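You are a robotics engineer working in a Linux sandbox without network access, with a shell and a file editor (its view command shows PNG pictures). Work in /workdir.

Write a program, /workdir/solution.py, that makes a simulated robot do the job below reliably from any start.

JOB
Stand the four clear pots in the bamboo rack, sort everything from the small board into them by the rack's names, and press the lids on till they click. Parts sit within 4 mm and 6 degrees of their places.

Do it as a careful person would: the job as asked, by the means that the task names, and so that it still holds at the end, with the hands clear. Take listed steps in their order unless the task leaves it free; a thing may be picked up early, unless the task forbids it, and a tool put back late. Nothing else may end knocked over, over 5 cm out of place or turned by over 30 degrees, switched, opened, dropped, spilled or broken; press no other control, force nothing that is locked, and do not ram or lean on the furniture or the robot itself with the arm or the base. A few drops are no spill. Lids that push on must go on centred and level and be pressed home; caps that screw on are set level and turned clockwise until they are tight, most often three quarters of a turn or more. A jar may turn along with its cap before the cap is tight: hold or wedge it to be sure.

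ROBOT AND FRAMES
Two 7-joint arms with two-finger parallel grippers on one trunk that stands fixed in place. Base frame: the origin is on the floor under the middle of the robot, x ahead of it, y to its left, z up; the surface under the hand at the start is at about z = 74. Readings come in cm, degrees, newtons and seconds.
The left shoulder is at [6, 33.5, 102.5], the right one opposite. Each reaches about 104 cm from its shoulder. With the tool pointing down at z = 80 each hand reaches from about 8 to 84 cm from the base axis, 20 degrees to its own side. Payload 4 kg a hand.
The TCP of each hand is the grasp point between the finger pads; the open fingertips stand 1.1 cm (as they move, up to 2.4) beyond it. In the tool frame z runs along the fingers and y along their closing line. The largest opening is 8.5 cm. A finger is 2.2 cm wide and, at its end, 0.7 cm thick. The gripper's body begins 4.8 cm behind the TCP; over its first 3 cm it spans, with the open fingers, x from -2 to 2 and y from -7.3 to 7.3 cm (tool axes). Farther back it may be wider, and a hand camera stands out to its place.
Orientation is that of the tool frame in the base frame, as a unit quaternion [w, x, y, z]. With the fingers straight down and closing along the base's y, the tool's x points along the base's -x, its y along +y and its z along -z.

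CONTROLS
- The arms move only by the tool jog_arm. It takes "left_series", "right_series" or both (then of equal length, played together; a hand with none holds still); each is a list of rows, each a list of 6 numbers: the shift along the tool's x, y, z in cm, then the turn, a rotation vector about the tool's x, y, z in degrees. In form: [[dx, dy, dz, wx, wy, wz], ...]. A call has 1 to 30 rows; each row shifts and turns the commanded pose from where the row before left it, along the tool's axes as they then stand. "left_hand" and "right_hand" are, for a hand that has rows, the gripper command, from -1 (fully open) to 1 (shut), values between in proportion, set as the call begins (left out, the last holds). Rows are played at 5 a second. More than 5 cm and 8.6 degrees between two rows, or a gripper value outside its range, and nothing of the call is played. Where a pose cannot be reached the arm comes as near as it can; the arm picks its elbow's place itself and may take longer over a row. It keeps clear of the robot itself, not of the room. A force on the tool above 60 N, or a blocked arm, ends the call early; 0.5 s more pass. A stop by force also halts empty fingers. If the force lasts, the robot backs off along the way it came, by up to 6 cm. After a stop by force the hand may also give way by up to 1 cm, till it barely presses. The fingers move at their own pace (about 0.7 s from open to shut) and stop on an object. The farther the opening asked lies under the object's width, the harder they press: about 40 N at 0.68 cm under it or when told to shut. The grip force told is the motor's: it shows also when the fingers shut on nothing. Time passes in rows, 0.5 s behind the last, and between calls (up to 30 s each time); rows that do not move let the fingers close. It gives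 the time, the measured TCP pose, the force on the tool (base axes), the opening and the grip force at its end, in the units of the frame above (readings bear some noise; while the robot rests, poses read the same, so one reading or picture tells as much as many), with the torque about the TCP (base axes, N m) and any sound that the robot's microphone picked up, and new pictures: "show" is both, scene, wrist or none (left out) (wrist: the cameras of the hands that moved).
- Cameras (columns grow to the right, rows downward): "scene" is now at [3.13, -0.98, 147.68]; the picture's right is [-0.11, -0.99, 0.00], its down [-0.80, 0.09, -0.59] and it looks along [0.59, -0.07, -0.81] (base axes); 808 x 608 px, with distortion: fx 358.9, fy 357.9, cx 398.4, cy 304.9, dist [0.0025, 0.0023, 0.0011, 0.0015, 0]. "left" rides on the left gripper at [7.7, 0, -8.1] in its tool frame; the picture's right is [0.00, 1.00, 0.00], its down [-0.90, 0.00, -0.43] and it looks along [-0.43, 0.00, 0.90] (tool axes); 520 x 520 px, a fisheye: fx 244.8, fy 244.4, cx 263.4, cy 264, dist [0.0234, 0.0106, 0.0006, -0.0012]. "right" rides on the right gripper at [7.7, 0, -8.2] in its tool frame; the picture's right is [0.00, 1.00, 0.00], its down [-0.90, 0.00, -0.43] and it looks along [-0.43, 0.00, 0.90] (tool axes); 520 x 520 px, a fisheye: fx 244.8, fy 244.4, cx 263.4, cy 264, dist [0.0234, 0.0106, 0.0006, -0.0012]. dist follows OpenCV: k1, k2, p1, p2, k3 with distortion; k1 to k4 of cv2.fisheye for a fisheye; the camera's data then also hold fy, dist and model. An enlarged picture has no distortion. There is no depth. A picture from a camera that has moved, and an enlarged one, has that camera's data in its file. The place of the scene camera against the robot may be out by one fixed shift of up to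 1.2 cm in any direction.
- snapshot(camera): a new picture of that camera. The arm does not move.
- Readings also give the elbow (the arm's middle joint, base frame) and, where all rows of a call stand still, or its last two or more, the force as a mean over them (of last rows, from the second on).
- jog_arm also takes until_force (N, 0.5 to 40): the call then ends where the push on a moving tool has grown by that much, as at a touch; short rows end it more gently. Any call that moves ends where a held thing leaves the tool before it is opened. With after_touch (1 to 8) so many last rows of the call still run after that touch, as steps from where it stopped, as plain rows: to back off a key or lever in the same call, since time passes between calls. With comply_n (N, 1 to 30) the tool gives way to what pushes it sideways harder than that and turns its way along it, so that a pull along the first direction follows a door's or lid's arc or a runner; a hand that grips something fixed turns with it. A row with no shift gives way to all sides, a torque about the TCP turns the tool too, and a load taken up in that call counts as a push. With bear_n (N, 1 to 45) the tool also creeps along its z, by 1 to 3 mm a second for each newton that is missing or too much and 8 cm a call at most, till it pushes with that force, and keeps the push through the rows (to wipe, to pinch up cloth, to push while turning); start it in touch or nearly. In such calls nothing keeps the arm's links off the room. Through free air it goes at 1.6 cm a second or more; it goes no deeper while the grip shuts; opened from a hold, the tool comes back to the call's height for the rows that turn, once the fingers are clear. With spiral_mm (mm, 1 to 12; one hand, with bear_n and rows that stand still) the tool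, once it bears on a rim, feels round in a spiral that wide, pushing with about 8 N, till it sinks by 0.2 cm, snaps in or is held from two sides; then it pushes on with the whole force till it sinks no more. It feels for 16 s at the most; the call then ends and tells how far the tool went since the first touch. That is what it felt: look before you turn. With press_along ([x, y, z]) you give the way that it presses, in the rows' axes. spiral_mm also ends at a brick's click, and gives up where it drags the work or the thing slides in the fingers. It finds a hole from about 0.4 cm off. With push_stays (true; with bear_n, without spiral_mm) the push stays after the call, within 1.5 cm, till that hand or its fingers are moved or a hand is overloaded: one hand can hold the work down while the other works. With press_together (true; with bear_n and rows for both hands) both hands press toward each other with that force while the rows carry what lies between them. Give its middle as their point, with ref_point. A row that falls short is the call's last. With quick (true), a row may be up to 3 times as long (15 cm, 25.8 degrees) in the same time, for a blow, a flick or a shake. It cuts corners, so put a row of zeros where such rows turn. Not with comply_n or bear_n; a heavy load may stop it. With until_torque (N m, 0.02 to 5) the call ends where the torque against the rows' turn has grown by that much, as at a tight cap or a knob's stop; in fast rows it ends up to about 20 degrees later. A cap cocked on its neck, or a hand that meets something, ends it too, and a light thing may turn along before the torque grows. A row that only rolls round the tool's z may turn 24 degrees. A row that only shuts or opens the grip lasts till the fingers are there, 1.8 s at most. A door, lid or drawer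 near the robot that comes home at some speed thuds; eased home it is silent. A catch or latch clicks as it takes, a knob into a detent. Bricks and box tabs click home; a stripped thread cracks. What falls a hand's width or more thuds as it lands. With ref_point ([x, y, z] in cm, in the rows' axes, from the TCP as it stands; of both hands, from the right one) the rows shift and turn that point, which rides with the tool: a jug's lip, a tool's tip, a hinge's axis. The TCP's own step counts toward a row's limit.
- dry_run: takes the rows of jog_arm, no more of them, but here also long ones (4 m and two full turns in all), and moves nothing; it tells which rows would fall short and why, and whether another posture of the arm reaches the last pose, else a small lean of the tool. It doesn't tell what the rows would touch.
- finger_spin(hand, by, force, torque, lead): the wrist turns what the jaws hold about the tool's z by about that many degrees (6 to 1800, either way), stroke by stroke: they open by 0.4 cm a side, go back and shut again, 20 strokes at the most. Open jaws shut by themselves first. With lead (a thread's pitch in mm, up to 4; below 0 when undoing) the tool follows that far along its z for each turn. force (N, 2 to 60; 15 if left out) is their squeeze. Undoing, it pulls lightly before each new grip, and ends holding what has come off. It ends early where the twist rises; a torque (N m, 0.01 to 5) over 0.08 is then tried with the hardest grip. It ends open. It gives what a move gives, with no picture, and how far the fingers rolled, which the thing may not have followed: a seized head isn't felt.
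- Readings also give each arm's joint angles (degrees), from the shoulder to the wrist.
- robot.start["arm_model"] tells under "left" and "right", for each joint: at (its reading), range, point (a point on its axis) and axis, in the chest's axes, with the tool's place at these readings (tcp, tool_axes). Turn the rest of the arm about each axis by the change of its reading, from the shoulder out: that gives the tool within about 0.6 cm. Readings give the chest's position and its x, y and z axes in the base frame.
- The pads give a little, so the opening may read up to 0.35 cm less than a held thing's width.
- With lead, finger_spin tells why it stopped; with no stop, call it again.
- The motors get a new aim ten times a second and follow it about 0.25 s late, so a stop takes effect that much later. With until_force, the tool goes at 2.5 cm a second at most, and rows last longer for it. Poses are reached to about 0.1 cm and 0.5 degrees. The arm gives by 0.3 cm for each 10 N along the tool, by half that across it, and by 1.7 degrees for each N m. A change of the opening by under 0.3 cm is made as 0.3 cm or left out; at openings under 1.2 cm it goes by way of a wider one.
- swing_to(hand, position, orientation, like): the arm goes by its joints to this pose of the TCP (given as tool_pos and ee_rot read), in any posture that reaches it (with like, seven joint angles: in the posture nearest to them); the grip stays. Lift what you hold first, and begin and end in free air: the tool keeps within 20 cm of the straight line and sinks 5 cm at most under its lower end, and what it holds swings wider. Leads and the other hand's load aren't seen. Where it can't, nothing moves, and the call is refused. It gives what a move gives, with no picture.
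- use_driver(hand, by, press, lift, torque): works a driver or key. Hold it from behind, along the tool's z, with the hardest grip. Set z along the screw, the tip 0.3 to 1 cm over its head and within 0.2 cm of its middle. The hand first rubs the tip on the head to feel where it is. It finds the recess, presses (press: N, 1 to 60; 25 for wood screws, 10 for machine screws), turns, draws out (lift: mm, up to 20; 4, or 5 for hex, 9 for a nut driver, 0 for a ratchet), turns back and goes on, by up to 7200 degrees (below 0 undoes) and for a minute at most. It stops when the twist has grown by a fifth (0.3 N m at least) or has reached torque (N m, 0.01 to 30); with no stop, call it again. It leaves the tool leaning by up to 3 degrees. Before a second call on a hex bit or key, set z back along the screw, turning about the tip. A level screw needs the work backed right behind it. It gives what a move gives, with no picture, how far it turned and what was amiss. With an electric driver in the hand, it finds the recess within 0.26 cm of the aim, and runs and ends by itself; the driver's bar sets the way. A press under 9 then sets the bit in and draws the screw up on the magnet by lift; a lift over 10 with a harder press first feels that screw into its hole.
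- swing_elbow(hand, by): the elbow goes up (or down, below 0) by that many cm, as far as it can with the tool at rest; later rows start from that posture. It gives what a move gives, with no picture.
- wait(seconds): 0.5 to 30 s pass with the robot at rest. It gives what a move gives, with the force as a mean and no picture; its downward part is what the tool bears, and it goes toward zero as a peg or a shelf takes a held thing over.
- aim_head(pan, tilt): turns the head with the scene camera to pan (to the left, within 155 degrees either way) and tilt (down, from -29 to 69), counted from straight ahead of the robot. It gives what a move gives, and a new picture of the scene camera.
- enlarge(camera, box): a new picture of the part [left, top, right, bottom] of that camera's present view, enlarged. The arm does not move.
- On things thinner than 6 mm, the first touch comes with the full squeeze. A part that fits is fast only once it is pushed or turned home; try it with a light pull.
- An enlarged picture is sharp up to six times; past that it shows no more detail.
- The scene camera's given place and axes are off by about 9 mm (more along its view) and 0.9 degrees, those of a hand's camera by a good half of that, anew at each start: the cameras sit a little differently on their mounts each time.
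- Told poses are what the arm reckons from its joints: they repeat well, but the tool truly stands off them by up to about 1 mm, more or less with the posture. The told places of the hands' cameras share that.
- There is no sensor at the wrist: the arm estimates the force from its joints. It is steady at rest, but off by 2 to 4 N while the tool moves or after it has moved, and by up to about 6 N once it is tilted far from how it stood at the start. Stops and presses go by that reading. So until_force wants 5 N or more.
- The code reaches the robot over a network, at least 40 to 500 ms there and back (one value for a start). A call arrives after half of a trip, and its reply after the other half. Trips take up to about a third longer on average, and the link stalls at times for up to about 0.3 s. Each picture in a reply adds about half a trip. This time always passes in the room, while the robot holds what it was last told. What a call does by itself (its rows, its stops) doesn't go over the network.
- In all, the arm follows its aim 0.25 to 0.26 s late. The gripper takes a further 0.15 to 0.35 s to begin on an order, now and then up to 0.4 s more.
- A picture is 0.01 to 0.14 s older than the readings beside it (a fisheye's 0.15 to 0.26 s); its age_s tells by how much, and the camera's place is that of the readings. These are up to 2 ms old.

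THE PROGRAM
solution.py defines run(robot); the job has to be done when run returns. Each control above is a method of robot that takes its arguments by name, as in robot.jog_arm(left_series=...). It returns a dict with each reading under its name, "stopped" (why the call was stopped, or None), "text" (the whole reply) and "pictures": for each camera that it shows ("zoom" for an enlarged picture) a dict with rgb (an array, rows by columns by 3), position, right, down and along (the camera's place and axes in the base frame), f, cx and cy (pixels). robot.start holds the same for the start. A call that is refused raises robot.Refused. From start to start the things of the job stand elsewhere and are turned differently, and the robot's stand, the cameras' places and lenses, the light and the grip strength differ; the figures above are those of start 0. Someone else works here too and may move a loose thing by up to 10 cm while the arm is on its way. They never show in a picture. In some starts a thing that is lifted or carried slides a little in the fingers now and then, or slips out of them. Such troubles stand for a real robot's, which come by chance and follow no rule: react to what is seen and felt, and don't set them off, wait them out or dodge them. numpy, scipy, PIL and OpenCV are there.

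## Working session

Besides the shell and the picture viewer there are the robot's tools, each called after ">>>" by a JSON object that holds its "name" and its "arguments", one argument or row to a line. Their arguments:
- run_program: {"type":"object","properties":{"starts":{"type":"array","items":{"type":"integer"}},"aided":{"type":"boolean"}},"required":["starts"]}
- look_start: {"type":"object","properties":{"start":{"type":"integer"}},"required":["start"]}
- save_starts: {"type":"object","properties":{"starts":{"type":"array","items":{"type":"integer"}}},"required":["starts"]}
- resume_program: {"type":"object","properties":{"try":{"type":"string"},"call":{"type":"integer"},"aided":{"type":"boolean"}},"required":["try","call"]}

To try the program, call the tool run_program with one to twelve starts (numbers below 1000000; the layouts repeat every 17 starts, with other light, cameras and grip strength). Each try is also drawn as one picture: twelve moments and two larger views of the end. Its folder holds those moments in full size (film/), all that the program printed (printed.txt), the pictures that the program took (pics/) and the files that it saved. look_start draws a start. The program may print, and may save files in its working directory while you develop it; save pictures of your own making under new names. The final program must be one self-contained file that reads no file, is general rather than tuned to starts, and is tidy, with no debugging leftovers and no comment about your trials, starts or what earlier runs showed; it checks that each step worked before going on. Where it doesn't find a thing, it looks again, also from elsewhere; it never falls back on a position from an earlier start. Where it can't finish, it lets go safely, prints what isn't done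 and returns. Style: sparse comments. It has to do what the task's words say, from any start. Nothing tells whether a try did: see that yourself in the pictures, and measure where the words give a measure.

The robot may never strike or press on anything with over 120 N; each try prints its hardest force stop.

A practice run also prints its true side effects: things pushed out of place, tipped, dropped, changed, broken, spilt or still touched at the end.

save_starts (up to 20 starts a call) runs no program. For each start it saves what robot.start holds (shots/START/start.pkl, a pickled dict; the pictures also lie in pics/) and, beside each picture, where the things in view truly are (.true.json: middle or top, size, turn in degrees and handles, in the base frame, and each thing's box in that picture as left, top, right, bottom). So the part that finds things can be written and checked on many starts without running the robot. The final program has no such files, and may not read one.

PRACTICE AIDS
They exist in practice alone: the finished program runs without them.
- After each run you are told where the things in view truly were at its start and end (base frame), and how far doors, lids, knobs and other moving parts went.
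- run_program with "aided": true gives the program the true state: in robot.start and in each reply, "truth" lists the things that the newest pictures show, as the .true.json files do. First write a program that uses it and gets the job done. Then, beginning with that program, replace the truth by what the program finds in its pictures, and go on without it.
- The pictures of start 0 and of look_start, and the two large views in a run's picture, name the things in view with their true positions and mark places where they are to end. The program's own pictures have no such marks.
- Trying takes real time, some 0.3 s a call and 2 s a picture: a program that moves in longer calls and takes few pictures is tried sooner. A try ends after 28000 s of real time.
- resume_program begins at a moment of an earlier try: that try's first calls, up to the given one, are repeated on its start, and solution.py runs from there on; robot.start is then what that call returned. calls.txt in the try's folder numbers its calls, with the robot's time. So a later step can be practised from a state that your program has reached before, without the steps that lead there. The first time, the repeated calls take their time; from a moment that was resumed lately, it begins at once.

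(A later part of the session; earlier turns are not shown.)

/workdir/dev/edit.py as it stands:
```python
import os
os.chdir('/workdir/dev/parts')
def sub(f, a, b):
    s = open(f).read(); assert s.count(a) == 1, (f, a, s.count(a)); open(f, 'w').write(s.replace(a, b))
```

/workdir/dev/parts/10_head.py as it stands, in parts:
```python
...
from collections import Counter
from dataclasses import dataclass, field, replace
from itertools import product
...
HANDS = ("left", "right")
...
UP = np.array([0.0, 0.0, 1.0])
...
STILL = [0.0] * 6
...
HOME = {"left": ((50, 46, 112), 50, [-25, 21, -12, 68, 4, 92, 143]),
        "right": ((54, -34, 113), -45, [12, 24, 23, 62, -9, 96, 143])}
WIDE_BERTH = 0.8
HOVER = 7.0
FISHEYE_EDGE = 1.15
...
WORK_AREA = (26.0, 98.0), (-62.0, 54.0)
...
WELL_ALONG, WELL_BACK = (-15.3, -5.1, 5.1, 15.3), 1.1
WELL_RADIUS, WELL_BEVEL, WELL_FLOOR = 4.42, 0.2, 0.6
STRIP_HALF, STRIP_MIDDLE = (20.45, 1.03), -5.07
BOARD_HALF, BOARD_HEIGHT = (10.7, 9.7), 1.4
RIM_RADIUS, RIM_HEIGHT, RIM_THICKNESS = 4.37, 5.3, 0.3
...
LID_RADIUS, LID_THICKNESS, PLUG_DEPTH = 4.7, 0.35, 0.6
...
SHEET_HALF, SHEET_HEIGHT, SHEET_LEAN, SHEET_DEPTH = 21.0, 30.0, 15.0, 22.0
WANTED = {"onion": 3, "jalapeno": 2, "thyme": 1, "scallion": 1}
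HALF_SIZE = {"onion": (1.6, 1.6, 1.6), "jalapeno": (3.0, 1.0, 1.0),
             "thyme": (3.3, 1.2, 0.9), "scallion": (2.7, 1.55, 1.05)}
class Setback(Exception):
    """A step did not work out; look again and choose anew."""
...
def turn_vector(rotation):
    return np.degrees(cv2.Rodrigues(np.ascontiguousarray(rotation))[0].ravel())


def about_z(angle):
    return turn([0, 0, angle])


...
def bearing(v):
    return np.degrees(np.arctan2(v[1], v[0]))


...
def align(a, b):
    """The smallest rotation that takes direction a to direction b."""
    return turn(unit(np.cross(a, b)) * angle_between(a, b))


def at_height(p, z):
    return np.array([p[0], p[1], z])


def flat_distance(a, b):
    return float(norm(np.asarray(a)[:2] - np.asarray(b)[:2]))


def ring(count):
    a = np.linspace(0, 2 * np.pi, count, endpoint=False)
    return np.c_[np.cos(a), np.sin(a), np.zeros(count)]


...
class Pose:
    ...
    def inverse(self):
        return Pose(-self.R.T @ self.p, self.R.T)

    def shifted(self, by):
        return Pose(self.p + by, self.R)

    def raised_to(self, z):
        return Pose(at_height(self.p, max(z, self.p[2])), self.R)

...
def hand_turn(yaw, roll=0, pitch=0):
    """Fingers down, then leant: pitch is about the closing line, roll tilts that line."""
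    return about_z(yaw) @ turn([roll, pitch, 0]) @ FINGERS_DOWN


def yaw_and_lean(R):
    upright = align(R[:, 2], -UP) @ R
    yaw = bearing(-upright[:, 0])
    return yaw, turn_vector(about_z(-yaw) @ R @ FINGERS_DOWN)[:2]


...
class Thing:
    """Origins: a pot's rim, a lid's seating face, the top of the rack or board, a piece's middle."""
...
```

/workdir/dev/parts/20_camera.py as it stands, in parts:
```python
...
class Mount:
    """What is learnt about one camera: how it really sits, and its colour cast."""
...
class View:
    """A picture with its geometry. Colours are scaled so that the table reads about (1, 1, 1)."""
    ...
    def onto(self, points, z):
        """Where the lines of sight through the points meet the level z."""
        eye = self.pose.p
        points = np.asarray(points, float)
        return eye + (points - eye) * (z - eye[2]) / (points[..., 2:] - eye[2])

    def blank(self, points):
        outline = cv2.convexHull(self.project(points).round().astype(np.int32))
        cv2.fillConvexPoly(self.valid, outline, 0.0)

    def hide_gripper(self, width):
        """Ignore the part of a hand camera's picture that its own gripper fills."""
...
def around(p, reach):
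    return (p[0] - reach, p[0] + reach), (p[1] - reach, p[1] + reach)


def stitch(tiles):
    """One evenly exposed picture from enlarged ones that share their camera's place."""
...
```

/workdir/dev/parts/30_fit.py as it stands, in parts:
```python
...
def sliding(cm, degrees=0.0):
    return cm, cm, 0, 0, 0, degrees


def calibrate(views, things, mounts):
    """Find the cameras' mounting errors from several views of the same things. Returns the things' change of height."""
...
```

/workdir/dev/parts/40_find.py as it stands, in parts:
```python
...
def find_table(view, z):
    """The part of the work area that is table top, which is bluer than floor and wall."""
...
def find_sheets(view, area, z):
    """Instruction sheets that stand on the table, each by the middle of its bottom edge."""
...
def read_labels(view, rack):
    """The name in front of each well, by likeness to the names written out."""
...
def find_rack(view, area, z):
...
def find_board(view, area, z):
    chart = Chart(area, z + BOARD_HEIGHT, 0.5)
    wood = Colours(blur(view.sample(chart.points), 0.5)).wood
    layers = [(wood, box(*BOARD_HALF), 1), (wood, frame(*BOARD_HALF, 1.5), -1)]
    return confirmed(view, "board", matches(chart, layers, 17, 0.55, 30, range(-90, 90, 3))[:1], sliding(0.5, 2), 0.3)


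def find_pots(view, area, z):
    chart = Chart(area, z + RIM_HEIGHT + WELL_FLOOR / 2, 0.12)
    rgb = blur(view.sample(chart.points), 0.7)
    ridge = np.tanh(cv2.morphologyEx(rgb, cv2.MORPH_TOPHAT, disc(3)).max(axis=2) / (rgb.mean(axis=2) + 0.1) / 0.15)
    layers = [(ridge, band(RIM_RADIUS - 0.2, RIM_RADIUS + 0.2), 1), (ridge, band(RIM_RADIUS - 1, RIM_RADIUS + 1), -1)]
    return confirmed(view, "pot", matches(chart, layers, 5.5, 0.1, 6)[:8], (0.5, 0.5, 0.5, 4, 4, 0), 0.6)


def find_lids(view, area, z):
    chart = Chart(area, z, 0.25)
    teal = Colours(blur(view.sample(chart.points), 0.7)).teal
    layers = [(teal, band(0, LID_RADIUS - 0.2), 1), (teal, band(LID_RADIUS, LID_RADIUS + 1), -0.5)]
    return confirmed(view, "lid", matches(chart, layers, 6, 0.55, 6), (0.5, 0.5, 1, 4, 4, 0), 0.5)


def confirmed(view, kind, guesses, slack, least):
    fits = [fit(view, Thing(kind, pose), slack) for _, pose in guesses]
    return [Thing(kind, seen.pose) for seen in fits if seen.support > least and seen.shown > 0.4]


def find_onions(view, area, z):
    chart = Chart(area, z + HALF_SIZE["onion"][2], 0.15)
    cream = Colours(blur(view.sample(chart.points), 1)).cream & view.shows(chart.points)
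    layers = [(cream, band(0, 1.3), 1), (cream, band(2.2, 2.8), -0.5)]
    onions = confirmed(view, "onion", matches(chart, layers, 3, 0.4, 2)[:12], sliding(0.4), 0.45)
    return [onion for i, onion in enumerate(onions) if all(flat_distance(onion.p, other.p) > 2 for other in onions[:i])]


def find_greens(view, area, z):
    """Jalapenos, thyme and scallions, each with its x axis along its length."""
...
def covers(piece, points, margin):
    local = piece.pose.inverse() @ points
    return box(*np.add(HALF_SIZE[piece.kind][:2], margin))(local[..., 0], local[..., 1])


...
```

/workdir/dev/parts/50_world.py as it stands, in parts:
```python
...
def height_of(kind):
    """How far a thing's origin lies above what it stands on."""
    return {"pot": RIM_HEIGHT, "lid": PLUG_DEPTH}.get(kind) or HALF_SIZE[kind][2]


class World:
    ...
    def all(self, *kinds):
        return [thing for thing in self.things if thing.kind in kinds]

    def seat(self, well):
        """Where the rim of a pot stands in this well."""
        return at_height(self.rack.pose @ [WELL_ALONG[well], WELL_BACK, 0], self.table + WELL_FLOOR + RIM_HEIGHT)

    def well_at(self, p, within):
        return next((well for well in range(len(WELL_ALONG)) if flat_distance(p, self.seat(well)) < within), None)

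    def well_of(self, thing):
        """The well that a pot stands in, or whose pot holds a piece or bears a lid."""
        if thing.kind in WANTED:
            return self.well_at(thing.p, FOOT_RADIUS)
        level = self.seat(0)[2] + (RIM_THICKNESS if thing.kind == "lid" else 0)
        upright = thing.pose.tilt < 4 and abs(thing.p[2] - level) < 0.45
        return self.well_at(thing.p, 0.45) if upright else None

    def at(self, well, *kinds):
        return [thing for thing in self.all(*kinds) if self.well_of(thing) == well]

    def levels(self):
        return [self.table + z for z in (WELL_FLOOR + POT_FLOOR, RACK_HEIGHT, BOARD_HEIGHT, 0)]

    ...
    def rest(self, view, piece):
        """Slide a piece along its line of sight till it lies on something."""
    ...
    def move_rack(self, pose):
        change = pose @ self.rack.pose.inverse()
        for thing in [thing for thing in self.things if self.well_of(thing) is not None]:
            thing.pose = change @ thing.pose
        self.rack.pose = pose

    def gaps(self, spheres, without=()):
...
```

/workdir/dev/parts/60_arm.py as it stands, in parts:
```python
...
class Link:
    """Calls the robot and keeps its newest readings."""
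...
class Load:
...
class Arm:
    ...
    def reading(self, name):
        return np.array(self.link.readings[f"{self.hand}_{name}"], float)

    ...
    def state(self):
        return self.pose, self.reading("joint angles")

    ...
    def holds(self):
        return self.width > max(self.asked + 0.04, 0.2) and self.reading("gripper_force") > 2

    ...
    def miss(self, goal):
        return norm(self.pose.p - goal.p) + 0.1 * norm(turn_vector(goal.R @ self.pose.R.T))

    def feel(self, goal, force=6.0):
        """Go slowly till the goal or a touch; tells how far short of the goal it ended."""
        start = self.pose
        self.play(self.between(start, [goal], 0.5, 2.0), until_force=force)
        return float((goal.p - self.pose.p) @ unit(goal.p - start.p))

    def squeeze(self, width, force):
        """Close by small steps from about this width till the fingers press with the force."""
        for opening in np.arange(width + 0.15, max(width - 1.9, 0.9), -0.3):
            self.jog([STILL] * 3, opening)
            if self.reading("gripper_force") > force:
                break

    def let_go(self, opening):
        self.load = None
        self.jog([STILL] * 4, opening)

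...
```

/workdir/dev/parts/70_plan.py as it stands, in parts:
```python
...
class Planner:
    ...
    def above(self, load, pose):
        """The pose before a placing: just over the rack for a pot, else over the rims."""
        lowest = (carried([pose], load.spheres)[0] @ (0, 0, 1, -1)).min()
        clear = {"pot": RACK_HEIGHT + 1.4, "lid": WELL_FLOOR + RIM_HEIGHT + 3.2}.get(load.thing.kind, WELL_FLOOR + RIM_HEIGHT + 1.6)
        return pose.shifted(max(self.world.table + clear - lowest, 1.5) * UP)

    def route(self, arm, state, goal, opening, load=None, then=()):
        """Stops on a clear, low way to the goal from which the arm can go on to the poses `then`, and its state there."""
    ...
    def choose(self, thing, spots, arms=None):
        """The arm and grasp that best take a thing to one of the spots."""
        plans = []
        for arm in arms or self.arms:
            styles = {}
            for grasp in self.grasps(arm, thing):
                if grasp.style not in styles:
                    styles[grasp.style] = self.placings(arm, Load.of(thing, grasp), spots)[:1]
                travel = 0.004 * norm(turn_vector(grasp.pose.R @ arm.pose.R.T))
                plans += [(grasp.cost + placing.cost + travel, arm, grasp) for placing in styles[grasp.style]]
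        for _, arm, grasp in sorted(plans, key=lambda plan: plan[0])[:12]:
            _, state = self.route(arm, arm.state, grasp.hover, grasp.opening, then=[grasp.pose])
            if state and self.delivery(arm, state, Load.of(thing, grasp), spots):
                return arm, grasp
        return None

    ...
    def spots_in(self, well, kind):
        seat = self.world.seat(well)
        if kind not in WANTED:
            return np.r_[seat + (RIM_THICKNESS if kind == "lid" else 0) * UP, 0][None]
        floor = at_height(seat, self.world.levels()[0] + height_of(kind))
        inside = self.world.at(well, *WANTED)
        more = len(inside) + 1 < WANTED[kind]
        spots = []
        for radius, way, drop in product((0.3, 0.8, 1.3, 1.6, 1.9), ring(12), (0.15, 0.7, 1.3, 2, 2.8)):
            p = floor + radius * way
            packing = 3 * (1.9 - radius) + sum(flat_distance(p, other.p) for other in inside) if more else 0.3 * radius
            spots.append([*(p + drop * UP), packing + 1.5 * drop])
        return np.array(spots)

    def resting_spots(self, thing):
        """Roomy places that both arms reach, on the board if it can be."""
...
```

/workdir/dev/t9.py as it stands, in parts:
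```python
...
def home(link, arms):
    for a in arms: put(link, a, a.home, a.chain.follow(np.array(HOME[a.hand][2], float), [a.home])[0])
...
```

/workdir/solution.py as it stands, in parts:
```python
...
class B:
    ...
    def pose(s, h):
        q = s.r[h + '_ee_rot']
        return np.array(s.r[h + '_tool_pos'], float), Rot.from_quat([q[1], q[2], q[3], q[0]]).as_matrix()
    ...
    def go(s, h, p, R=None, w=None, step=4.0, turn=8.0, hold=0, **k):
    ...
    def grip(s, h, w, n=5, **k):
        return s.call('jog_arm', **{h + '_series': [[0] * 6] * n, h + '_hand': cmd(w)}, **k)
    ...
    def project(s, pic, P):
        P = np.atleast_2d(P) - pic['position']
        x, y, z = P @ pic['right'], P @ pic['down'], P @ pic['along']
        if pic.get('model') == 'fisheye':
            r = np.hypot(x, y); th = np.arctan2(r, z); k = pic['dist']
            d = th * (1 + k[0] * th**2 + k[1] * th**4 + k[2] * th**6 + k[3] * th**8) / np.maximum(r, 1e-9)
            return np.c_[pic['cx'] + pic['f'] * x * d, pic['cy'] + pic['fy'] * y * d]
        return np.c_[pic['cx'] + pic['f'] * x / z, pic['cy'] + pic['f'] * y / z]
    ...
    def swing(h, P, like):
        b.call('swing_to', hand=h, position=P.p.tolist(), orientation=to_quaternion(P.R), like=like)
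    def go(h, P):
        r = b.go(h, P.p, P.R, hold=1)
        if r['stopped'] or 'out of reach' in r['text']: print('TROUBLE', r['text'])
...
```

```bash
cd /workdir/dev/parts && cat > 75_eyes.py <<'EOF'


# ---------------------------------------------------------------- looking

class Eyes:
    """Keeps the world up to date from pictures."""

    def __init__(self, link, world):
        self.link, self.world = link, world
        self.mounts = {name: Mount() for name in ("scene", *HANDS)}
        self.dismissed = []

    def overview(self):
        picture = self.link("aim_head", pan=0, tilt=50)["pictures"]["scene"]
        whole, tiles = View(picture, Mount(), self.world.table), []
        for ys in (12, 54), (-26, 16), (-64, -22):
            corners = whole.project(list(product(WORK_AREA[0], ys, [self.world.table])))
            box = np.clip([corners.min(axis=0), corners.max(axis=0)], 0, whole.rgb.shape[1::-1])
            tiles.append(self.link("enlarge", camera="scene", box=box.astype(int).ravel().tolist())["pictures"]["zoom"])
        return View(stitch(tiles), self.mounts["scene"], self.world.table)

    def look(self, arm):
        picture = self.link("snapshot", camera=arm.hand)["pictures"][arm.hand]
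        view = View(picture, self.mounts[arm.hand], self.world.table, arm.pose)
        view.hide_gripper(arm.width)
        return view

    def survey(self):
        world, view = self.world, self.overview()
        world.area = find_table(view, world.table)
        if not (world.rack and self.check_rack(view)):
            racks = find_rack(view, world.area, world.table)
            if not racks:
                raise Setback("the rack is not in sight")
            world.move_rack(racks[0].pose)
        world.board = next(iter(find_board(view, world.area, world.table)), world.board)
        world.sheets = find_sheets(view, ((world.rack.p[0] + 3, 100), (world.area[1][0], 85)), world.table)
        self.take_stock(view, world.area)
        return view

    def take_stock(self, view, area):
        """Note the loose things in an area. Earlier sightings stay where too few are seen now."""
        world = self.world
        for sheet in world.sheets:
            view.blank(sheet.pose @ [(x, z * np.tan(np.radians(SHEET_LEAN)), z) for x in (-SHEET_HALF, SHEET_HALF) for z in (1.5, SHEET_HEIGHT)])
        found = [self.settle(view, thing) for thing in find_pots(view, area, world.table) + find_lids(view, area, world.table + 3)]
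        found += [piece for piece in self.find_pieces(view, area, world.table + BOARD_HEIGHT / 2)
                  if not world.at(world.well_at(piece.p, RIM_RADIUS + 0.5), "pot")]
        things = []
        for kind, count in EXPECTED.items():
            placed = [thing for thing in world.all(kind) if world.well_of(thing) is not None]
            doubted = [thing for thing in found if any(near(thing, other) for other in self.dismissed)]
            for thing in placed + [thing for thing in found if thing not in doubted] + world.things + doubted:
                if thing.kind == kind and count and (thing in placed or not any(near(thing, other) for other in things)):
                    things.append(thing)
                    count -= 1
        world.things = things

    def find_pieces(self, view, area, z):
        greens = find_greens(view, area, z)
        onions = [onion for onion in find_onions(view, area, z)
                  if not any(covers(green, view.onto(onion.p, green.p[2]), 0) for green in greens)]
        return [self.world.rest(view, piece) for piece in onions + greens]

    def settle(self, view, thing):
        """Stand a pot or lid on the level below it, unless it lies askew."""
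        world, free = self.world, fit(view, thing, (0.2, 0.2, 0.3, 2, 2, 0))
        for level, ground in zip([world.seat(0, thing.kind)[2], *np.add(world.levels()[1:], height_of(thing.kind))], world.levels()):
            seen = fit(view, Thing(thing.kind, Pose(view.onto(thing.p, level))), sliding(0.3))
            grounds = [world.ground(seen.pose.p + 3.6 * way) for way in ring(12)]
            if seen.support > 0.85 * free.support and max(grounds) == ground:
                return Thing(thing.kind, seen.pose)
        return Thing(thing.kind, free.pose)

    def check_rack(self, view):
        seen = fit(view, self.world.rack, sliding(0.4, 0.7))
        if seen.support > 0.25:
            self.world.move_rack(seen.pose)
        return seen.support > 0.25

    def locate(self, view, thing):
        """Update a thing from a close view; one that isn't there is forgotten."""
        world = self.world
        if thing.kind in WANTED:
            pieces = self.find_pieces(view, around(thing.p, 7), thing.p[2] - height_of(thing.kind))
            found = sorted((piece for piece in pieces if near(piece, thing)), key=lambda piece: flat_distance(piece.p, thing.p))
        else:
            found = [self.settle(view, seen) for seen in confirmed(view, thing.kind, [(0, thing.pose)], (0.6, 0.6, 0.5, 4, 4, 0), 0.5)]
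        if not found:
            world.things.remove(thing)
            self.dismissed.append(thing)
            raise Setback(f"the {thing.kind} is not where it was seen")
        thing.pose = found[0].pose

    def check_grip(self, view, load):
        """Measure how a pot or lid hangs in the fingers."""
        pads = view.tool @ Pose(1.2 * UP)
        slack = (0.5, 0.1, 0.4, 3, 4, 2) if load.thing.kind == "pot" else (0.4, 0.08, 0.3, 0.7, 3, 0)
        seen = fit(view, Thing(load.thing.kind, view.tool @ load.grip), slack, pads)
        if seen.support < 0.4:
            raise Setback(f"the {load.thing.kind} cannot be made out in the fingers")
        load.grip = view.tool.inverse() @ seen.pose

    def find_seat(self, view, well, load):
        """Where the pot or lid in hand has to go, measured in the picture that shows them both."""
        world = self.world
        if load.thing.kind == "lid":
            view.blank(view.tool @ load.grip @ np.vstack([(LID_RADIUS + 0.15) * ring(36), (LID_RADIUS + 0.15) * ring(36) + LID_THICKNESS * UP]))
        if not self.check_rack(view):
            raise Setback("the rack is not where it was seen")
        if load.thing.kind == "pot":
            return world.seat(well)
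        pot = world.at(well, "pot")[0]
        seen = fit(view, pot, sliding(0.15))
        return at_height(seen.pose.p if seen.support > 0.4 else pot.p, world.seat(well, "lid")[2])

    def inspect(self, view, well):
        """Note what lies in a pot."""
        world = self.world
        seat = world.seat(well)
        world.things = [thing for thing in world.things if thing not in world.at(well, *WANTED)]
        pieces = self.find_pieces(view, around(seat, 7), world.levels()[0])
        world.things += [piece for piece in pieces if world.well_of(piece) == well]


def near(thing, other):
    return thing.kind == other.kind and flat_distance(thing.p, other.p) < (2.0 if thing.kind in WANTED else 4.0)
EOF
cat > 80_job.py <<'EOF'


# ---------------------------------------------------------------- the job

class Job:
    def __init__(self, robot):
        self.link, self.world = Link(robot), World()
        self.arms = [Arm(self.link, hand) for hand in HANDS]
        self.eyes, self.planner = Eyes(self.link, self.world), Planner(self.world, self.arms)
        self.wells, self.closed, self.failures = {}, set(), Counter()

    def run(self):
        self.prepare()
        stage = "pot"
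        while True:
            task = next((task for task in self.undone() if self.ready(*task) and self.failures[task] < TRIES), None)
            try:
                if stage != (task and stage_of(task[0])):
                    stage = task and stage_of(task[0])
                    self.survey()
                elif task:
                    self.do(*task)
                else:
                    return
            except Setback as setback:
                print(f"Trying again: {setback}.")
                self.failures[task] += 1
                self.recover()

    def undone(self):
        """What is left, in order, as pairs of kind and well."""
        world = self.world
        return ([("pot", well) for well in WELLS if not world.at(well, "pot")]
                + [(kind, self.wells[kind]) for kind, count in WANTED.items() if len(world.at(self.wells[kind], kind)) < count]
                + [("lid", well) for well in WELLS if well not in self.closed])

    def ready(self, kind, well):
        return next(task for task in self.undone() if task[1] == well) == (kind, well)

    # ------------------------------------------------------------ getting about

    def prepare(self):
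        for arm in self.arms:
            arm.swing(Pose(np.array(WAY_HOME[arm.hand], float), arm.home.R))
            arm.go([arm.home])
        view = self.eyes.survey()
        self.wells = read_labels(view, self.world.rack)
        self.learn_cameras(view)
        self.eyes.survey()

    def learn_cameras(self, overview):
        """Look at the pots and the rack from several sides, to find how each camera sits on its mount."""
        world, views = self.world, [overview]
        for arm in self.arms:
            for across, height, yaw, roll, pitch in (22, 19, 40, 0, 0), (11, 16, 95, 15, 0), (2, 19, 185, 0, 0), (-4, 18, 120, 0, 20):
                p = [world.rack.p[0] - 14, world.rack.p[1] / 2 + arm.side * across, world.table + height]
                with suppress(Setback):
                    self.travel(arm, Pose(np.array(p), hand_turn(arm.side * yaw, arm.side * roll, pitch)))
                    views.append(self.eyes.look(arm))
        self.park()
        world.table += calibrate(views, [world.rack, *world.all("pot")], self.eyes.mounts)[0]

    def travel(self, arm, goal, opening=None, then=()):
        self.park(but=arm)
        stops, _ = self.planner.route(arm, arm.state, goal, max(opening or 0, arm.width), then=then)
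        if not stops:
            raise Setback(f"there is no clear way for the {arm.hand} hand")
        arm.go(stops, opening)

    def park(self, but=None):
        for arm in self.arms:
            if arm is not but and arm.miss(arm.home) > 2:
                stops, _ = self.planner.route(arm, arm.state, arm.home, arm.width)
                arm.go(stops or [arm.pose.shifted(-HOVER * arm.pose.axis), arm.home])
                if np.abs(arm.state[1] - HOME[arm.hand][2]).max() > 12:
                    arm.swing(arm.home)

    def survey(self):
        self.park()
        self.eyes.survey()

    def recover(self):
        for arm in self.arms:
            if arm.load:
                with suppress(Setback):
                    self.put_aside(arm)
            if arm.miss(arm.home) > 2:
                with suppress(Setback):
                    self.withdraw(arm, max(arm.width, arm.asked))
        with suppress(Setback):
            self.survey()

    # ------------------------------------------------------------ steps

    def do(self, kind, well):
        thing, spots = self.thing_for(kind, well), self.planner.spots_in(well, kind)
        plan = self.planner.choose(thing, spots)
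        if not plan:
            spots = self.planner.resting_spots(thing)
            self.failures[kind, well] += 0.5
            self.put_aside(self.take(thing, spots, self.planner.choose(thing, spots)))
        elif kind == "pot":
            self.stand_pot(self.take(thing, spots, plan), well)
        elif kind == "lid":
            self.press_lid(self.take(thing, spots, plan), well)
        else:
            self.sort_piece(self.take(thing, spots, plan), well)

    def thing_for(self, kind, well):
        world = self.world
        if kind in WANTED:
            loose = [piece for piece in world.all(kind) if world.well_of(piece) != well]
            if loose:
                return min(loose, key=lambda piece: flat_distance(piece.p, world.seat(well)))
        else:
            wells = [task[1] for task in self.undone() if task[0] == kind]
            loose = [thing for thing in world.all(kind) if world.well_of(thing) in (None, *wells)]
            if loose:
                costs = [[flat_distance(thing.p, world.seat(other)) ** 2 - 1e5 * (other == well) for thing in loose] for other in wells]
                return loose[dict(zip(*optimize.linear_sum_assignment(costs)))[wells.index(well)]]
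        raise Setback(f"no further {kind} is in sight")

    def take(self, thing, spots, plan):
        for _ in range(3):
            if not plan:
                raise Setback(f"there is no way to take the {thing.kind}")
            arm, grasp = plan
            self.travel(arm, grasp.hover, grasp.opening, [grasp.pose])
            self.eyes.locate(self.eyes.look(arm), thing)
            plan = self.planner.choose(thing, spots, [arm])
            if plan and arm.miss(plan[1].hover) < 3.5:
                grasp = plan[1]
                break
        else:
            raise Setback(f"the {thing.kind} does not stay put")
        arm.go([grasp.hover], grasp.opening)
        short = arm.feel(grasp.pose)
        if short > 0.8:
            raise Setback(f"the fingers met something on their way to the {thing.kind}")
        if thing.kind in WANTED:
            arm.squeeze(grasp.width, 6)
        else:
            arm.jog([STILL] * 6, 0)
        if not arm.holds() or not -0.9 < arm.width - grasp.width < 0.6:
            arm.let_go(grasp.opening)
            raise Setback(f"the fingers did not get hold of the {thing.kind}")
        arm.load = Load.of(thing, replace(grasp, pose=arm.pose, width=arm.width))
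        self.world.things.remove(thing)
        return arm

    def carry(self, arm, spots):
        """Bring the load over one of the spots; returns the pose that leaves it there."""
        delivery = self.planner.delivery(arm, arm.state, arm.load, spots)
        if not delivery:
            raise Setback(f"there is no way to carry the {arm.load.thing.kind}")
        placing, stops = delivery
        arm.go(stops[:1])
        arm.go(stops[1:])
        return placing.pose

    def line_up(self, arm, well):
        """Hold a pot or lid level right over its seat; returns the pose that seats it."""
        load = arm.load
        self.carry(arm, self.planner.spots_in(well, load.thing.kind))
        for _ in range(4):
            view = self.eyes.look(arm)
            self.eyes.check_grip(view, load)
            seat, held = self.eyes.find_seat(view, well, load), arm.pose @ load.grip
            goal = Pose(seat, align(held.axis, UP) @ held.R) @ load.grip.inverse()
            if flat_distance(held.p, seat) < 0.15 and held.tilt < 1.2:
                return goal
            arm.go([self.planner.above(load, goal)])
        raise Setback(f"the {load.thing.kind} does not line up")

    def release(self, arm):
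        """Let go and back off; returns the thing where it was left."""
        thing, opening = arm.load.thing, arm.load.release
        thing.pose = arm.pose @ arm.load.grip
        self.world.things.append(thing)
        self.withdraw(arm, opening)
        return thing

    def withdraw(self, arm, opening):
        arm.let_go(opening)
        arm.go([arm.pose.raised_to(min(arm.pose.p[2] + HOVER, self.world.table + 15))])

    def put_aside(self, arm):
        goal = self.carry(arm, self.planner.resting_spots(arm.load.thing))
        arm.feel(goal.shifted(-0.3 * UP))
        self.release(arm)

    def stand_pot(self, arm, well):
        goal = self.line_up(arm, well)
        if arm.feel(goal.shifted(-0.4 * UP)) > 0.9:
            arm.go([self.planner.above(arm.load, goal)])
            raise Setback("the pot does not go into its well")
        pot = self.release(arm)
        view = self.eyes.look(arm)
        self.eyes.check_rack(view)
        self.eyes.locate(view, pot)
        if self.world.well_of(pot) != well:
            raise Setback("the pot does not sit in its well")

    def sort_piece(self, arm, well):
        kind = arm.load.thing.kind
        goal = self.carry(arm, self.planner.spots_in(well, kind))
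        pot, view = self.world.at(well, "pot")[0], self.eyes.look(arm)
        before = pot.p
        self.eyes.locate(view, pot)
        goal = goal.shifted(pot.p - before)
        arm.go([self.planner.above(arm.load, goal)])
        if arm.feel(goal) > 2.5:
            arm.go([self.planner.above(arm.load, goal)])
            raise Setback(f"the {kind} does not go into its pot")
        piece = self.release(arm)
        piece.pose = Pose(at_height(piece.p, self.world.levels()[0] + height_of(kind)), about_z(bearing(piece.pose.R[:, 0])))
        view = self.eyes.look(arm)
        if kind == "onion":
            self.eyes.inspect(view, well)

    def press_lid(self, arm, well):
        goal = self.line_up(arm, well)
        if arm.feel(goal.shifted(-0.4 * UP)) > 1.1:
            arm.go([self.planner.above(arm.load, goal)])
            raise Setback("the lid does not come down on its pot")
        self.link.snapped = False
        for force in 20, 32, 45:
            arm.jog([STILL] * 10, bear_n=force, press_along=(-UP @ arm.pose.R).tolist())
            if self.link.snapped:
                self.closed.add(well)
                break
        lid = self.release(arm)
        view = self.eyes.look(arm)
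        self.eyes.check_rack(view)
        self.eyes.locate(view, lid)
        if self.world.well_of(lid) != well:
            self.closed.discard(well)
        if well not in self.closed:
            raise Setback("the lid did not click home")


def stage_of(kind):
    return "piece" if kind in WANTED else kind


def run(robot):
    job = Job(robot)
    job.run()
    print("Not done:", job.undone())
EOF
cd .. && python - <<'EOF'
from edit import *
sub('10_head.py', "from dataclasses", "from contextlib import suppress\nfrom dataclasses")
sub('10_head.py', "WIDE_BERTH = 0.8\n", 'WAY_HOME = {"left": (50, 44, 112), "right": (50, -22, 110)}\nWIDE_BERTH = 0.8\nTRIES = 4\n')
sub('10_head.py', "WELL_RADIUS, WELL_BEVEL", "WELLS = range(len(WELL_ALONG))\nWELL_RADIUS, WELL_BEVEL")
sub('10_head.py', "HALF_SIZE = {", 'EXPECTED = {"pot": len(WELLS), "lid": len(WELLS), **WANTED}\nHALF_SIZE = {')
sub('50_world.py', '''    def seat(self, well):
        """Where the rim of a pot stands in this well."""
        return at_height(self.rack.pose @ [WELL_ALONG[well], WELL_BACK, 0], self.table + WELL_FLOOR + RIM_HEIGHT)
''', '''    def seat(self, well, kind="pot"):
        """Where a pot's rim stands in this well, or a lid on that pot."""
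        height = WELL_FLOOR + RIM_HEIGHT + (RIM_THICKNESS / 2 if kind == "lid" else 0)
        return at_height(self.rack.pose @ [WELL_ALONG[well], WELL_BACK, 0], self.table + height)
''')
sub('50_world.py', "for well in range(len(WELL_ALONG)) if", "for well in WELLS if")
sub('50_world.py', '''        level = self.seat(0)[2] + (RIM_THICKNESS if thing.kind == "lid" else 0)
        upright = thing.pose.tilt < 4 and abs(thing.p[2] - level) < 0.45
''', '''        upright = thing.pose.tilt < 5 and abs(thing.p[2] - self.seat(0, thing.kind)[2]) < 0.6
''')
sub('50_world.py', "if self.well_of(thing) == well]", "if well is not None and self.well_of(thing) == well]")
sub('50_world.py', '''        change = pose @ self.rack.pose.inverse()
        for thing in [thing for thing in self.things if self.well_of(thing) is not None]:
            thing.pose = change @ thing.pose
        self.rack.pose = pose
''', '''        for thing in [thing for thing in self.things if self.well_of(thing) is not None]:
            thing.pose = pose @ self.rack.pose.inverse() @ thing.pose
        self.rack = Thing("rack", pose)
''')
sub('70_plan.py', "for well in range(len(WELL_ALONG))\n", "for well in WELLS\n")
sub('70_plan.py', '''        seat = self.world.seat(well)
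        if kind not in WANTED:
            return np.r_[seat + (RIM_THICKNESS if kind == "lid" else 0) * UP, 0][None]
''', '''        seat = self.world.seat(well, kind)
        if kind not in WANTED:
            return np.r_[seat, 0][None]
''')
sub('70_plan.py', "travel = 0.004 * norm(turn_vector(grasp.pose.R @ arm.pose.R.T))", "travel = 0.004 * norm(turn_vector(grasp.pose.R @ arm.pose.R.T)) + 0.6 * (arm.miss(grasp.hover) > 3.5)")
EOF
cat > devwrap.py <<'EOF'


# ======================= development wrapper (not part of the final program)
import pickle, time, traceback, functools
np.set_printoptions(precision=2, suppress=True, linewidth=200)
LOG, NOTES, SNAPS = [], [], []
def note(*a):
    NOTES.append(f'[{len(LOG)}] ' + ' '.join(str(x) for x in a))
def _d(x):
    if isinstance(x, Thing): return f'{x.kind}@{x.p}' + (f'tilt{x.pose.tilt:.0f}' if x.kind in ('pot', 'lid') else f'yaw{bearing(x.pose.R[:, 0]):.0f}')
    if isinstance(x, Pose):
        y, l = yaw_and_lean(x.R); return f'{x.p}y{y:.0f}' + (f'r{l[0]:.0f}p{l[1]:.0f}' if norm(l) > 1 else '')
    if isinstance(x, Option): return f'<c{x.cost:.1f} {_d(x.pose)} o{x.opening:.1f}>'
    if isinstance(x, Arm): return x.hand
    if isinstance(x, Load): return f'load({x.thing.kind} {x.grip.p})'
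    if isinstance(x, (list, tuple)): return '(' + ', '.join(_d(y) for y in x) + ')'
    if isinstance(x, np.ndarray): return str(x) if x.size < 8 else '..'
    if isinstance(x, float): return f'{x:.2f}'
    if isinstance(x, View): return 'view'
    return str(x)
_call = Link.__call__
def _logged(self, control, **k):
    entry = [control, k, None]; LOG.append(entry)
    r = _call(self, control, **k)
    entry[2] = {a: ({c: {x: y for x, y in p.items() if x != 'rgb'} for c, p in b.items()} if a == 'pictures' else b) for a, b in r.items()}
    if r.get('heard'): note('HEARD', r['heard'])
    if r.get('stopped') and 'until_force' not in k: note('STOPPED', r['stopped'][:150])
    if 'out of reach' in r['text']: note('REACH', [l for l in r['text'].split('\n') if 'out of reach' in l][0][:300])
    return r
Link.__call__ = _logged
def _true(link, kind, p):
    for n, k, r in LOG[::-1]:
        if r and r.get('pictures'):
            ts = [t for t in r.get('truth', []) if {'pot': t['name'] == 'prep pot', 'rack': 'rack' in t['name']}.get(kind, kind in t['name'])]
            if not ts: return ''
            t = min(ts, key=lambda t: flat_distance(t['centre'], p))
            return f"err{p[:2] - np.array(t['centre'][:2])} z{t['centre'][2]} t{t['tilt']}"
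def _wrap(cls, name, after=None, snap=False):
    f = getattr(cls, name)
    @functools.wraps(f)
    def g(self, *a, **k):
        if snap:
            w = JOB.world
            SNAPS.append((len(LOG), name, pickle.dumps(dict(table=w.table, area=w.area, mounts={n: (m.error, m.gain) for n, m in JOB.eyes.mounts.items()},
                things=[(t.kind, t.p, t.pose.R) for t in [w.rack, w.board, *w.sheets, *w.things] if t],
                args=[(x.kind, x.p, x.pose.R) if isinstance(x, Thing) else (x.thing.kind, x.grip.p, x.grip.R) if isinstance(x, Load) else x for x in a if not isinstance(x, (View, Arm))]))))
        before = _d([x for x in a if not isinstance(x, View)])
        try: out = f(self, *a, **k)
        except Setback as e:
            note(name, before, 'SETBACK', e); raise
        note(name, before, '->', _d(out) if out is not None else '', after(self, out, *a) if after else '')
        return out
    setattr(cls, name, g)
_arm = lambda s, o, *a: f"at {_d(s.pose)} w{s.width:.2f} gf{s.reading('gripper_force'):.0f} F{s.reading('wrist_force')} {'stop' if s.link.readings.get('stopped') else ''}"
_wrap(Arm, 'feel', _arm); _wrap(Arm, 'squeeze', _arm)
_wrap(Planner, 'choose', snap=True); _wrap(Job, 'carry', lambda s, o, arm, *a: _arm(arm, o) + f" j{arm.state[1].round()}")
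_wrap(Eyes, 'survey', lambda s, o: f'table {s.world.table:.2f} ' + '; '.join(f'{_d(t)} {_true(s.link, t.kind, t.p)}' for t in [s.world.rack] + s.world.things), True)
_wrap(Eyes, 'locate', lambda s, o, v, t: f'{_d(t)} {_true(s.link, t.kind, t.p)}', True)
_wrap(Eyes, 'check_grip', lambda s, o, v, l: f"{_d(Thing(l.thing.kind, v.tool @ l.grip))} {_true(s.link, l.thing.kind, (v.tool @ l.grip).p)}", True)
_wrap(Eyes, 'find_seat', lambda s, o, *a: f"rack {_true(s.link, 'rack', s.world.rack.p)} pot {_true(s.link, 'pot', o)}", True)
_wrap(Eyes, 'inspect', lambda s, o, v, w, *a: '; '.join(f'{_d(t)} {_true(s.link, t.kind, t.p)}' for t in s.world.at(w, *WANTED)), True)
_wrap(Job, 'learn_cameras', lambda s, o, *a: {n: m.error for n, m in s.eyes.mounts.items()})
_wrap(Job, 'do')
_init = Job.__init__
def _job(self, robot):
    global JOB; JOB = self; _init(self, robot)
Job.__init__ = _job
_run = run
def run(robot):
    t0 = time.time()
    try: _run(robot)
    except Exception: print(traceback.format_exc()[-900:])
    finally:
        print(f"calls {len(LOG)} t={JOB.link.readings['t']} real {time.time() - t0:.0f}s cpu {time.process_time():.0f}s")
        if not getattr(robot, 'replay', False):
            open('notes.txt', 'w').write('\n'.join(NOTES) + '\n')
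            pickle.dump(LOG, open('log.pkl', 'wb')); pickle.dump(SNAPS, open('snaps.pkl', 'wb'))
            pickle.dump({k: v for k, v in robot.start.items() if k != 'pictures'}, open('start.pkl', 'wb'))
EOF
cat > build.sh <<'EOF'
#!/bin/bash
cd /workdir/dev
if [ "$1" = final ]; then cat parts/*.py > ../solution.py; else cat parts/*.py devwrap.py > ../solution.py; fi
python -m py_compile ../solution.py && wc -l ../solution.py
EOF
chmod +x build.sh; ./build.sh; python -m pyflakes ../solution.py 2>&1 | head
```

```text
1625 ../solution.py
python3.13: No module named pyflakes
```

>>> {"name": "run_program", "arguments": {
  "starts": [0],
  "aided": true
}}

```text
start 0: the program ran to its end; ended at 56 s after 32 calls; force stops 0; side effects: none; picture: runs/013_start0/film.png
truly, at the start (base frame, cm): bamboo prep rack middle [60.9, -12.9, 75.0], turned -80.0 degrees; prep pot middle [42.0, 6.4, 76.7], turned -80.0 degrees; prep pot middle [44.5, -7.8, 76.7], turned -178.0 degrees; prep pot middle [43.0, -19.6, 76.7], turned 93.0 degrees; prep pot middle [40.0, -31.6, 76.7], turned 3.0 degrees; small peeled onion middle [64.5, 30.3, 75.6], turned 104.0 degrees; small peeled onion middle [43.8, 37.2, 75.6], turned 28.0 degrees; small peeled onion middle [60.0, 9.9, 75.5], turned 70.0 degrees; small jalapeno middle [57.0, 35.8, 75.1], turned -157.0 degrees; small jalapeno middle [54.0, 22.7, 76.4], turned 123.0 degrees; thyme bunch middle [38.4, 29.8, 74.9], turned -142.0 degrees; scallion bunch middle [39.8, 19.2, 76.4], turned -26.0 degrees; prep pot lid middle [45.3, -45.3, 75.6], turned -107.0 degrees; prep pot lid middle [61.9, -44.3, 75.6], turned 74.0 degrees; prep pot lid middle [76.1, -45.3, 75.6], turned 167.0 degrees; prep pot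 lid middle [85.2, 21.9, 75.6], turned -103.0 degrees
truly, at the end (base frame, cm): bamboo prep rack middle [60.9, -12.9, 75.0], turned -80.0 degrees; prep pot middle [42.0, 6.4, 76.7], turned -80.0 degrees; prep pot middle [44.5, -7.8, 76.7], turned -178.0 degrees; prep pot middle [43.0, -19.6, 76.7], turned 93.0 degrees; prep pot middle [40.0, -31.6, 76.7], turned 3.0 degrees; small peeled onion middle [64.5, 30.3, 75.6], turned 104.0 degrees; small peeled onion middle [43.8, 37.2, 75.6], turned 28.0 degrees; small peeled onion middle [60.0, 9.9, 75.5], turned 70.0 degrees; small jalapeno middle [57.0, 35.8, 75.1], turned -157.0 degrees; small jalapeno middle [54.0, 22.7, 76.4], turned 123.0 degrees; thyme bunch middle [38.4, 29.8, 74.9], turned -142.0 degrees; scallion bunch middle [39.8, 19.2, 76.4], turned -26.0 degrees; prep pot lid middle [45.3, -45.3, 75.6], turned -107.0 degrees; prep pot lid middle [61.9, -44.3, 75.6], turned 74.0 degrees; prep pot lid middle [76.1, -45.3, 75.6], turned 167.0 degrees; prep pot lid middle [85.2, 21.9, 75.6], turned -103.0 degrees
dict(table=w.table, area=w.area, mounts={n: (m.error, m.gain) for n, m in JOB.eyes.mounts.items()},
                                  ~~~~~~~~~~~~^^^^^^^^^^^^^^^^^^^^^^^^^^^^^^^^^^^^^^^^^^^^^^^^^^^^^^^^^^^^^^^^^^^^^^^^^^^^^^^^^^^^^^^^^^^^^^^^^^^^
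        things=[(t.kind, t.p, t.pose.R) for t in [w.rack, w.board, *w.sheets, *w.things] if t],
        ^^^^^^^^^^^^^^^^^^^^^^^^^^^^^^^^^^^^^^^^^^^^^^^^^^^^^^^^^^^^^^^^^^^^^^^^^^^^^^^^^^^^^^^
        args=[(x.kind, x.p, x.pose.R) if isinstance(x, Thing) else (x.thing.kind, x.grip.p, x.grip.R) if isinstance(x, Load) else x for x in a if not isinstance(x, (View, Arm))]))))
        ^^^^^^^^^^^^^^^^^^^^^^^^^^^^^^^^^^^^^^^^^^^^^^^^^^^^^^^^^^^^^^^^^^^^^^^^^^^^^^^^^^^^^^^^^^^^^^^^^^^^^^^^^^^^^^^^^^^^^^^^^^^^^^^^^^^^^^^^^^^^^^^^^^^^^^^^^^^^^^^^^^^^^^^^^^^
_pickle.PicklingError: Can't pickle <class '<run_path>.Arm'>: import of module '<run_path>' failed

calls 32 t=56.3 real 45s cpu 8s
```

```bash
cd /workdir/dev && python - <<'EOF'
s=open('devwrap.py').read()
a="if not isinstance(x, (View, Arm))]"
assert a in s
s=s.replace(a,"if not isinstance(x, (View, Arm, list))]")
open('devwrap.py','w').write(s)
EOF
./build.sh; cat ../runs/013_start0/notes.txt | cut -c1-1500; ls ../runs/013_start0 ../runs/013_start0/pics | head -70 | tr '\n' ' '
```

```text
1625 ../solution.py
../runs/013_start0: calls.txt film film.png pics printed.txt solution.py  ../runs/013_start0/pics: 000_left.json 000_left.png 000_right.json 000_right.png 000_scene.json 000_scene.png 006_scene.json 006_scene.png 007_zoom.json 007_zoom.png 008_zoom.json 008_zoom.png 009_zoom.json 009_zoom.png 012_left.json 012_left.png 014_left.json 014_left.png 017_left.json 017_left.png 019_left.json 019_left.png 023_right.json 023_right.png 026_right.json 026_right.png 028_right.json 028_right.png 031_right.json 031_right.png 033_scene.json 033_scene.png 034_zoom.json 034_zoom.png 035_zoom.json 035_zoom.png 036_zoom.json 036_zoom.png 039_right.json 039_right.png cat: ../runs/013_start0/notes.txt: No such file or directory
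```

>>> {"name": "run_program", "arguments": {
  "starts": [0],
  "aided": true
}}

```text
start 0: the program ran to its end; ended at 620 s after 317 calls; force stops 0; side effects: none; picture: runs/014_start0/film.png
truly, at the start (base frame, cm): bamboo prep rack middle [60.9, -12.9, 75.0], turned -80.0 degrees; prep pot middle [42.0, 6.4, 76.7], turned -80.0 degrees; prep pot middle [44.5, -7.8, 76.7], turned -178.0 degrees; prep pot middle [43.0, -19.6, 76.7], turned 93.0 degrees; prep pot middle [40.0, -31.6, 76.7], turned 3.0 degrees; small peeled onion middle [64.5, 30.3, 75.6], turned 104.0 degrees; small peeled onion middle [43.8, 37.2, 75.6], turned 28.0 degrees; small peeled onion middle [60.0, 9.9, 75.5], turned 70.0 degrees; small jalapeno middle [57.0, 35.8, 75.1], turned -157.0 degrees; small jalapeno middle [54.0, 22.7, 76.4], turned 123.0 degrees; thyme bunch middle [38.4, 29.8, 74.9], turned -142.0 degrees; scallion bunch middle [39.8, 19.2, 76.4], turned -26.0 degrees; prep pot lid middle [45.3, -45.3, 75.6], turned -107.0 degrees; prep pot lid middle [61.9, -44.3, 75.6], turned 74.0 degrees; prep pot lid middle [76.1, -45.3, 75.6], turned 167.0 degrees; prep pot lid middle [85.2, 21.9, 75.6], turned -103.0 degrees
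truly, at the end (base frame, cm): bamboo prep rack middle [61.1, -12.9, 75.0], turned -80.0 degrees; prep pot middle [59.6, 2.4, 77.3], turned -111.0 degrees; prep pot middle [61.5, -7.6, 77.3], turned 168.0 degrees; prep pot middle [63.1, -17.6, 77.3], turned 93.0 degrees; prep pot middle [64.9, -27.8, 77.3], turned -48.0 degrees; small peeled onion middle [64.5, 30.3, 75.6], turned 104.0 degrees; small peeled onion middle [43.8, 37.2, 75.6], turned 28.0 degrees; small peeled onion middle [60.0, 9.9, 75.5], turned 71.0 degrees; small jalapeno middle [60.3, -8.6, 76.1], turned 118.0 degrees; thyme bunch middle [63.3, -17.5, 75.9], turned 63.0 degrees; scallion bunch middle [65.0, -27.3, 76.0], turned -150.0 degrees; prep pot lid middle [61.5, -7.6, 81.1], turned -137.0 degrees; prep pot lid middle [63.1, -17.6, 81.1], turned 74.0 degrees; prep pot lid middle [64.9, -27.8, 81.1], turned -123.0 degrees; prep pot lid middle [85.2, 21.9, 75.6], turned -103.0 degrees; white pizza box lid flap middle [54.8, 42.4, 74.1], turned to 0.0 degrees (shut 90.0, open 0.0)
truly, parts that move: white pizza box lid flap turns from 90 (shut) to 0 (open) degrees: 0 at the start, 0 to 0 on the way, 0 at the end
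Trying again: the pot does not go into its well.
Trying again: the onion is not where it was seen.
Trying again: the onion is not where it was seen.
Trying again: the onion is not where it was seen.
Trying again: the onion is not where it was seen.
Trying again: the fingers did not get hold of the jalapeno.
Not done: [('onion', 0), ('lid', 0)]
calls 317 t=619.5 real 634s cpu 133s
```

```bash
cd /workdir/runs/014_start0; cut -c1-700 notes.txt | head -90
```

```text
cut: notes.txt: No such file or directory
```

```bash
cd /workdir/runs/014_start0; ls -la . | head -20; ls pics | wc -l; cat printed.txt; head -5 calls.txt | cut -c1-200
```

```text
total 1252
drwxr-xr-x  4 agent agent    4096 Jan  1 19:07 .
drwxr-xr-x 28 agent agent    4096 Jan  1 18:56 ..
-rw-r--r--  1 agent agent    6232 Jan  1  1970 calls.txt
drwxr-xr-x  2 agent agent    4096 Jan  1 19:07 film
-rw-r--r--  1 agent agent 1161510 Jan  1  1970 film.png
drwxr-xr-x  2 agent agent   12288 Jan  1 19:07 pics
-rw-r--r--  1 agent agent     383 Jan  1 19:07 printed.txt
-rw-r--r--  1 agent agent   77889 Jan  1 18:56 solution.py
210
Trying again: the pot does not go into its well.
Trying again: the onion is not where it was seen.
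Trying again: the onion is not where it was seen.
Trying again: the onion is not where it was seen.
Trying again: the onion is not where it was seen.
Trying again: the fingers did not get hold of the jalapeno.
Not done: [('onion', 0), ('lid', 0)]
calls 317 t=619.5 real 634s cpu 133s
1 2.0 s swing_to
2 3.0 s jog_arm
3 6.7 s swing_to
4 8.0 s jog_arm
5 9.2 s aim_head
```

```bash
cd /workdir/dev && sed -i "s/if not getattr(robot, 'replay', False):/if type(robot).__name__ != 'Replay':/" devwrap.py && ./build.sh; ls ../runs/014_start0/pics/*.png | xargs -n1 basename | tr '\n' ' '
```

```text
1625 ../solution.py
000_left.png 000_right.png 000_scene.png 006_scene.png 007_zoom.png 008_zoom.png 009_zoom.png 012_left.png 014_left.png 017_left.png 019_left.png 023_right.png 026_right.png 028_right.png 031_right.png 033_scene.png 034_zoom.png 035_zoom.png 036_zoom.png 039_right.png 047_right.png 050_right.png 052_right.png 057_right.png 059_right.png 068_right.png 073_right.png 076_right.png 085_right.png 087_right.png 089_right.png 095_right.png 097_right.png 106_right.png 119_scene.png 120_zoom.png 121_zoom.png 122_zoom.png 124_right.png 134_right.png 136_right.png 140_right.png 143_scene.png 144_zoom.png 145_zoom.png 146_zoom.png 149_left.png 154_scene.png 155_zoom.png 156_zoom.png 157_zoom.png 159_left.png 164_scene.png 165_zoom.png 166_zoom.png 167_zoom.png 169_left.png 175_scene.png 176_zoom.png 177_zoom.png 178_zoom.png 180_left.png 185_scene.png 186_zoom.png 187_zoom.png 188_zoom.png 191_left.png 204_scene.png 205_zoom.png 206_zoom.png 207_zoom.png 209_left.png 220_left.png 225_left.png 228_left.png 237_left.png 242_left.png 244_left.png 261_right.png 270_right.png 275_right.png 278_right.png 288_right.png 293_right.png 295_scene.png 296_zoom.png 297_zoom.png 298_zoom.png 300_right.png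 306_right.png 308_right.png 316_right.png 318_right.png 324_right.png 326_right.png 334_right.png 336_right.png 342_right.png 344_right.png 346_right.png 354_right.png 356_scene.png 357_zoom.png 358_zoom.png 359_zoom.png 
```

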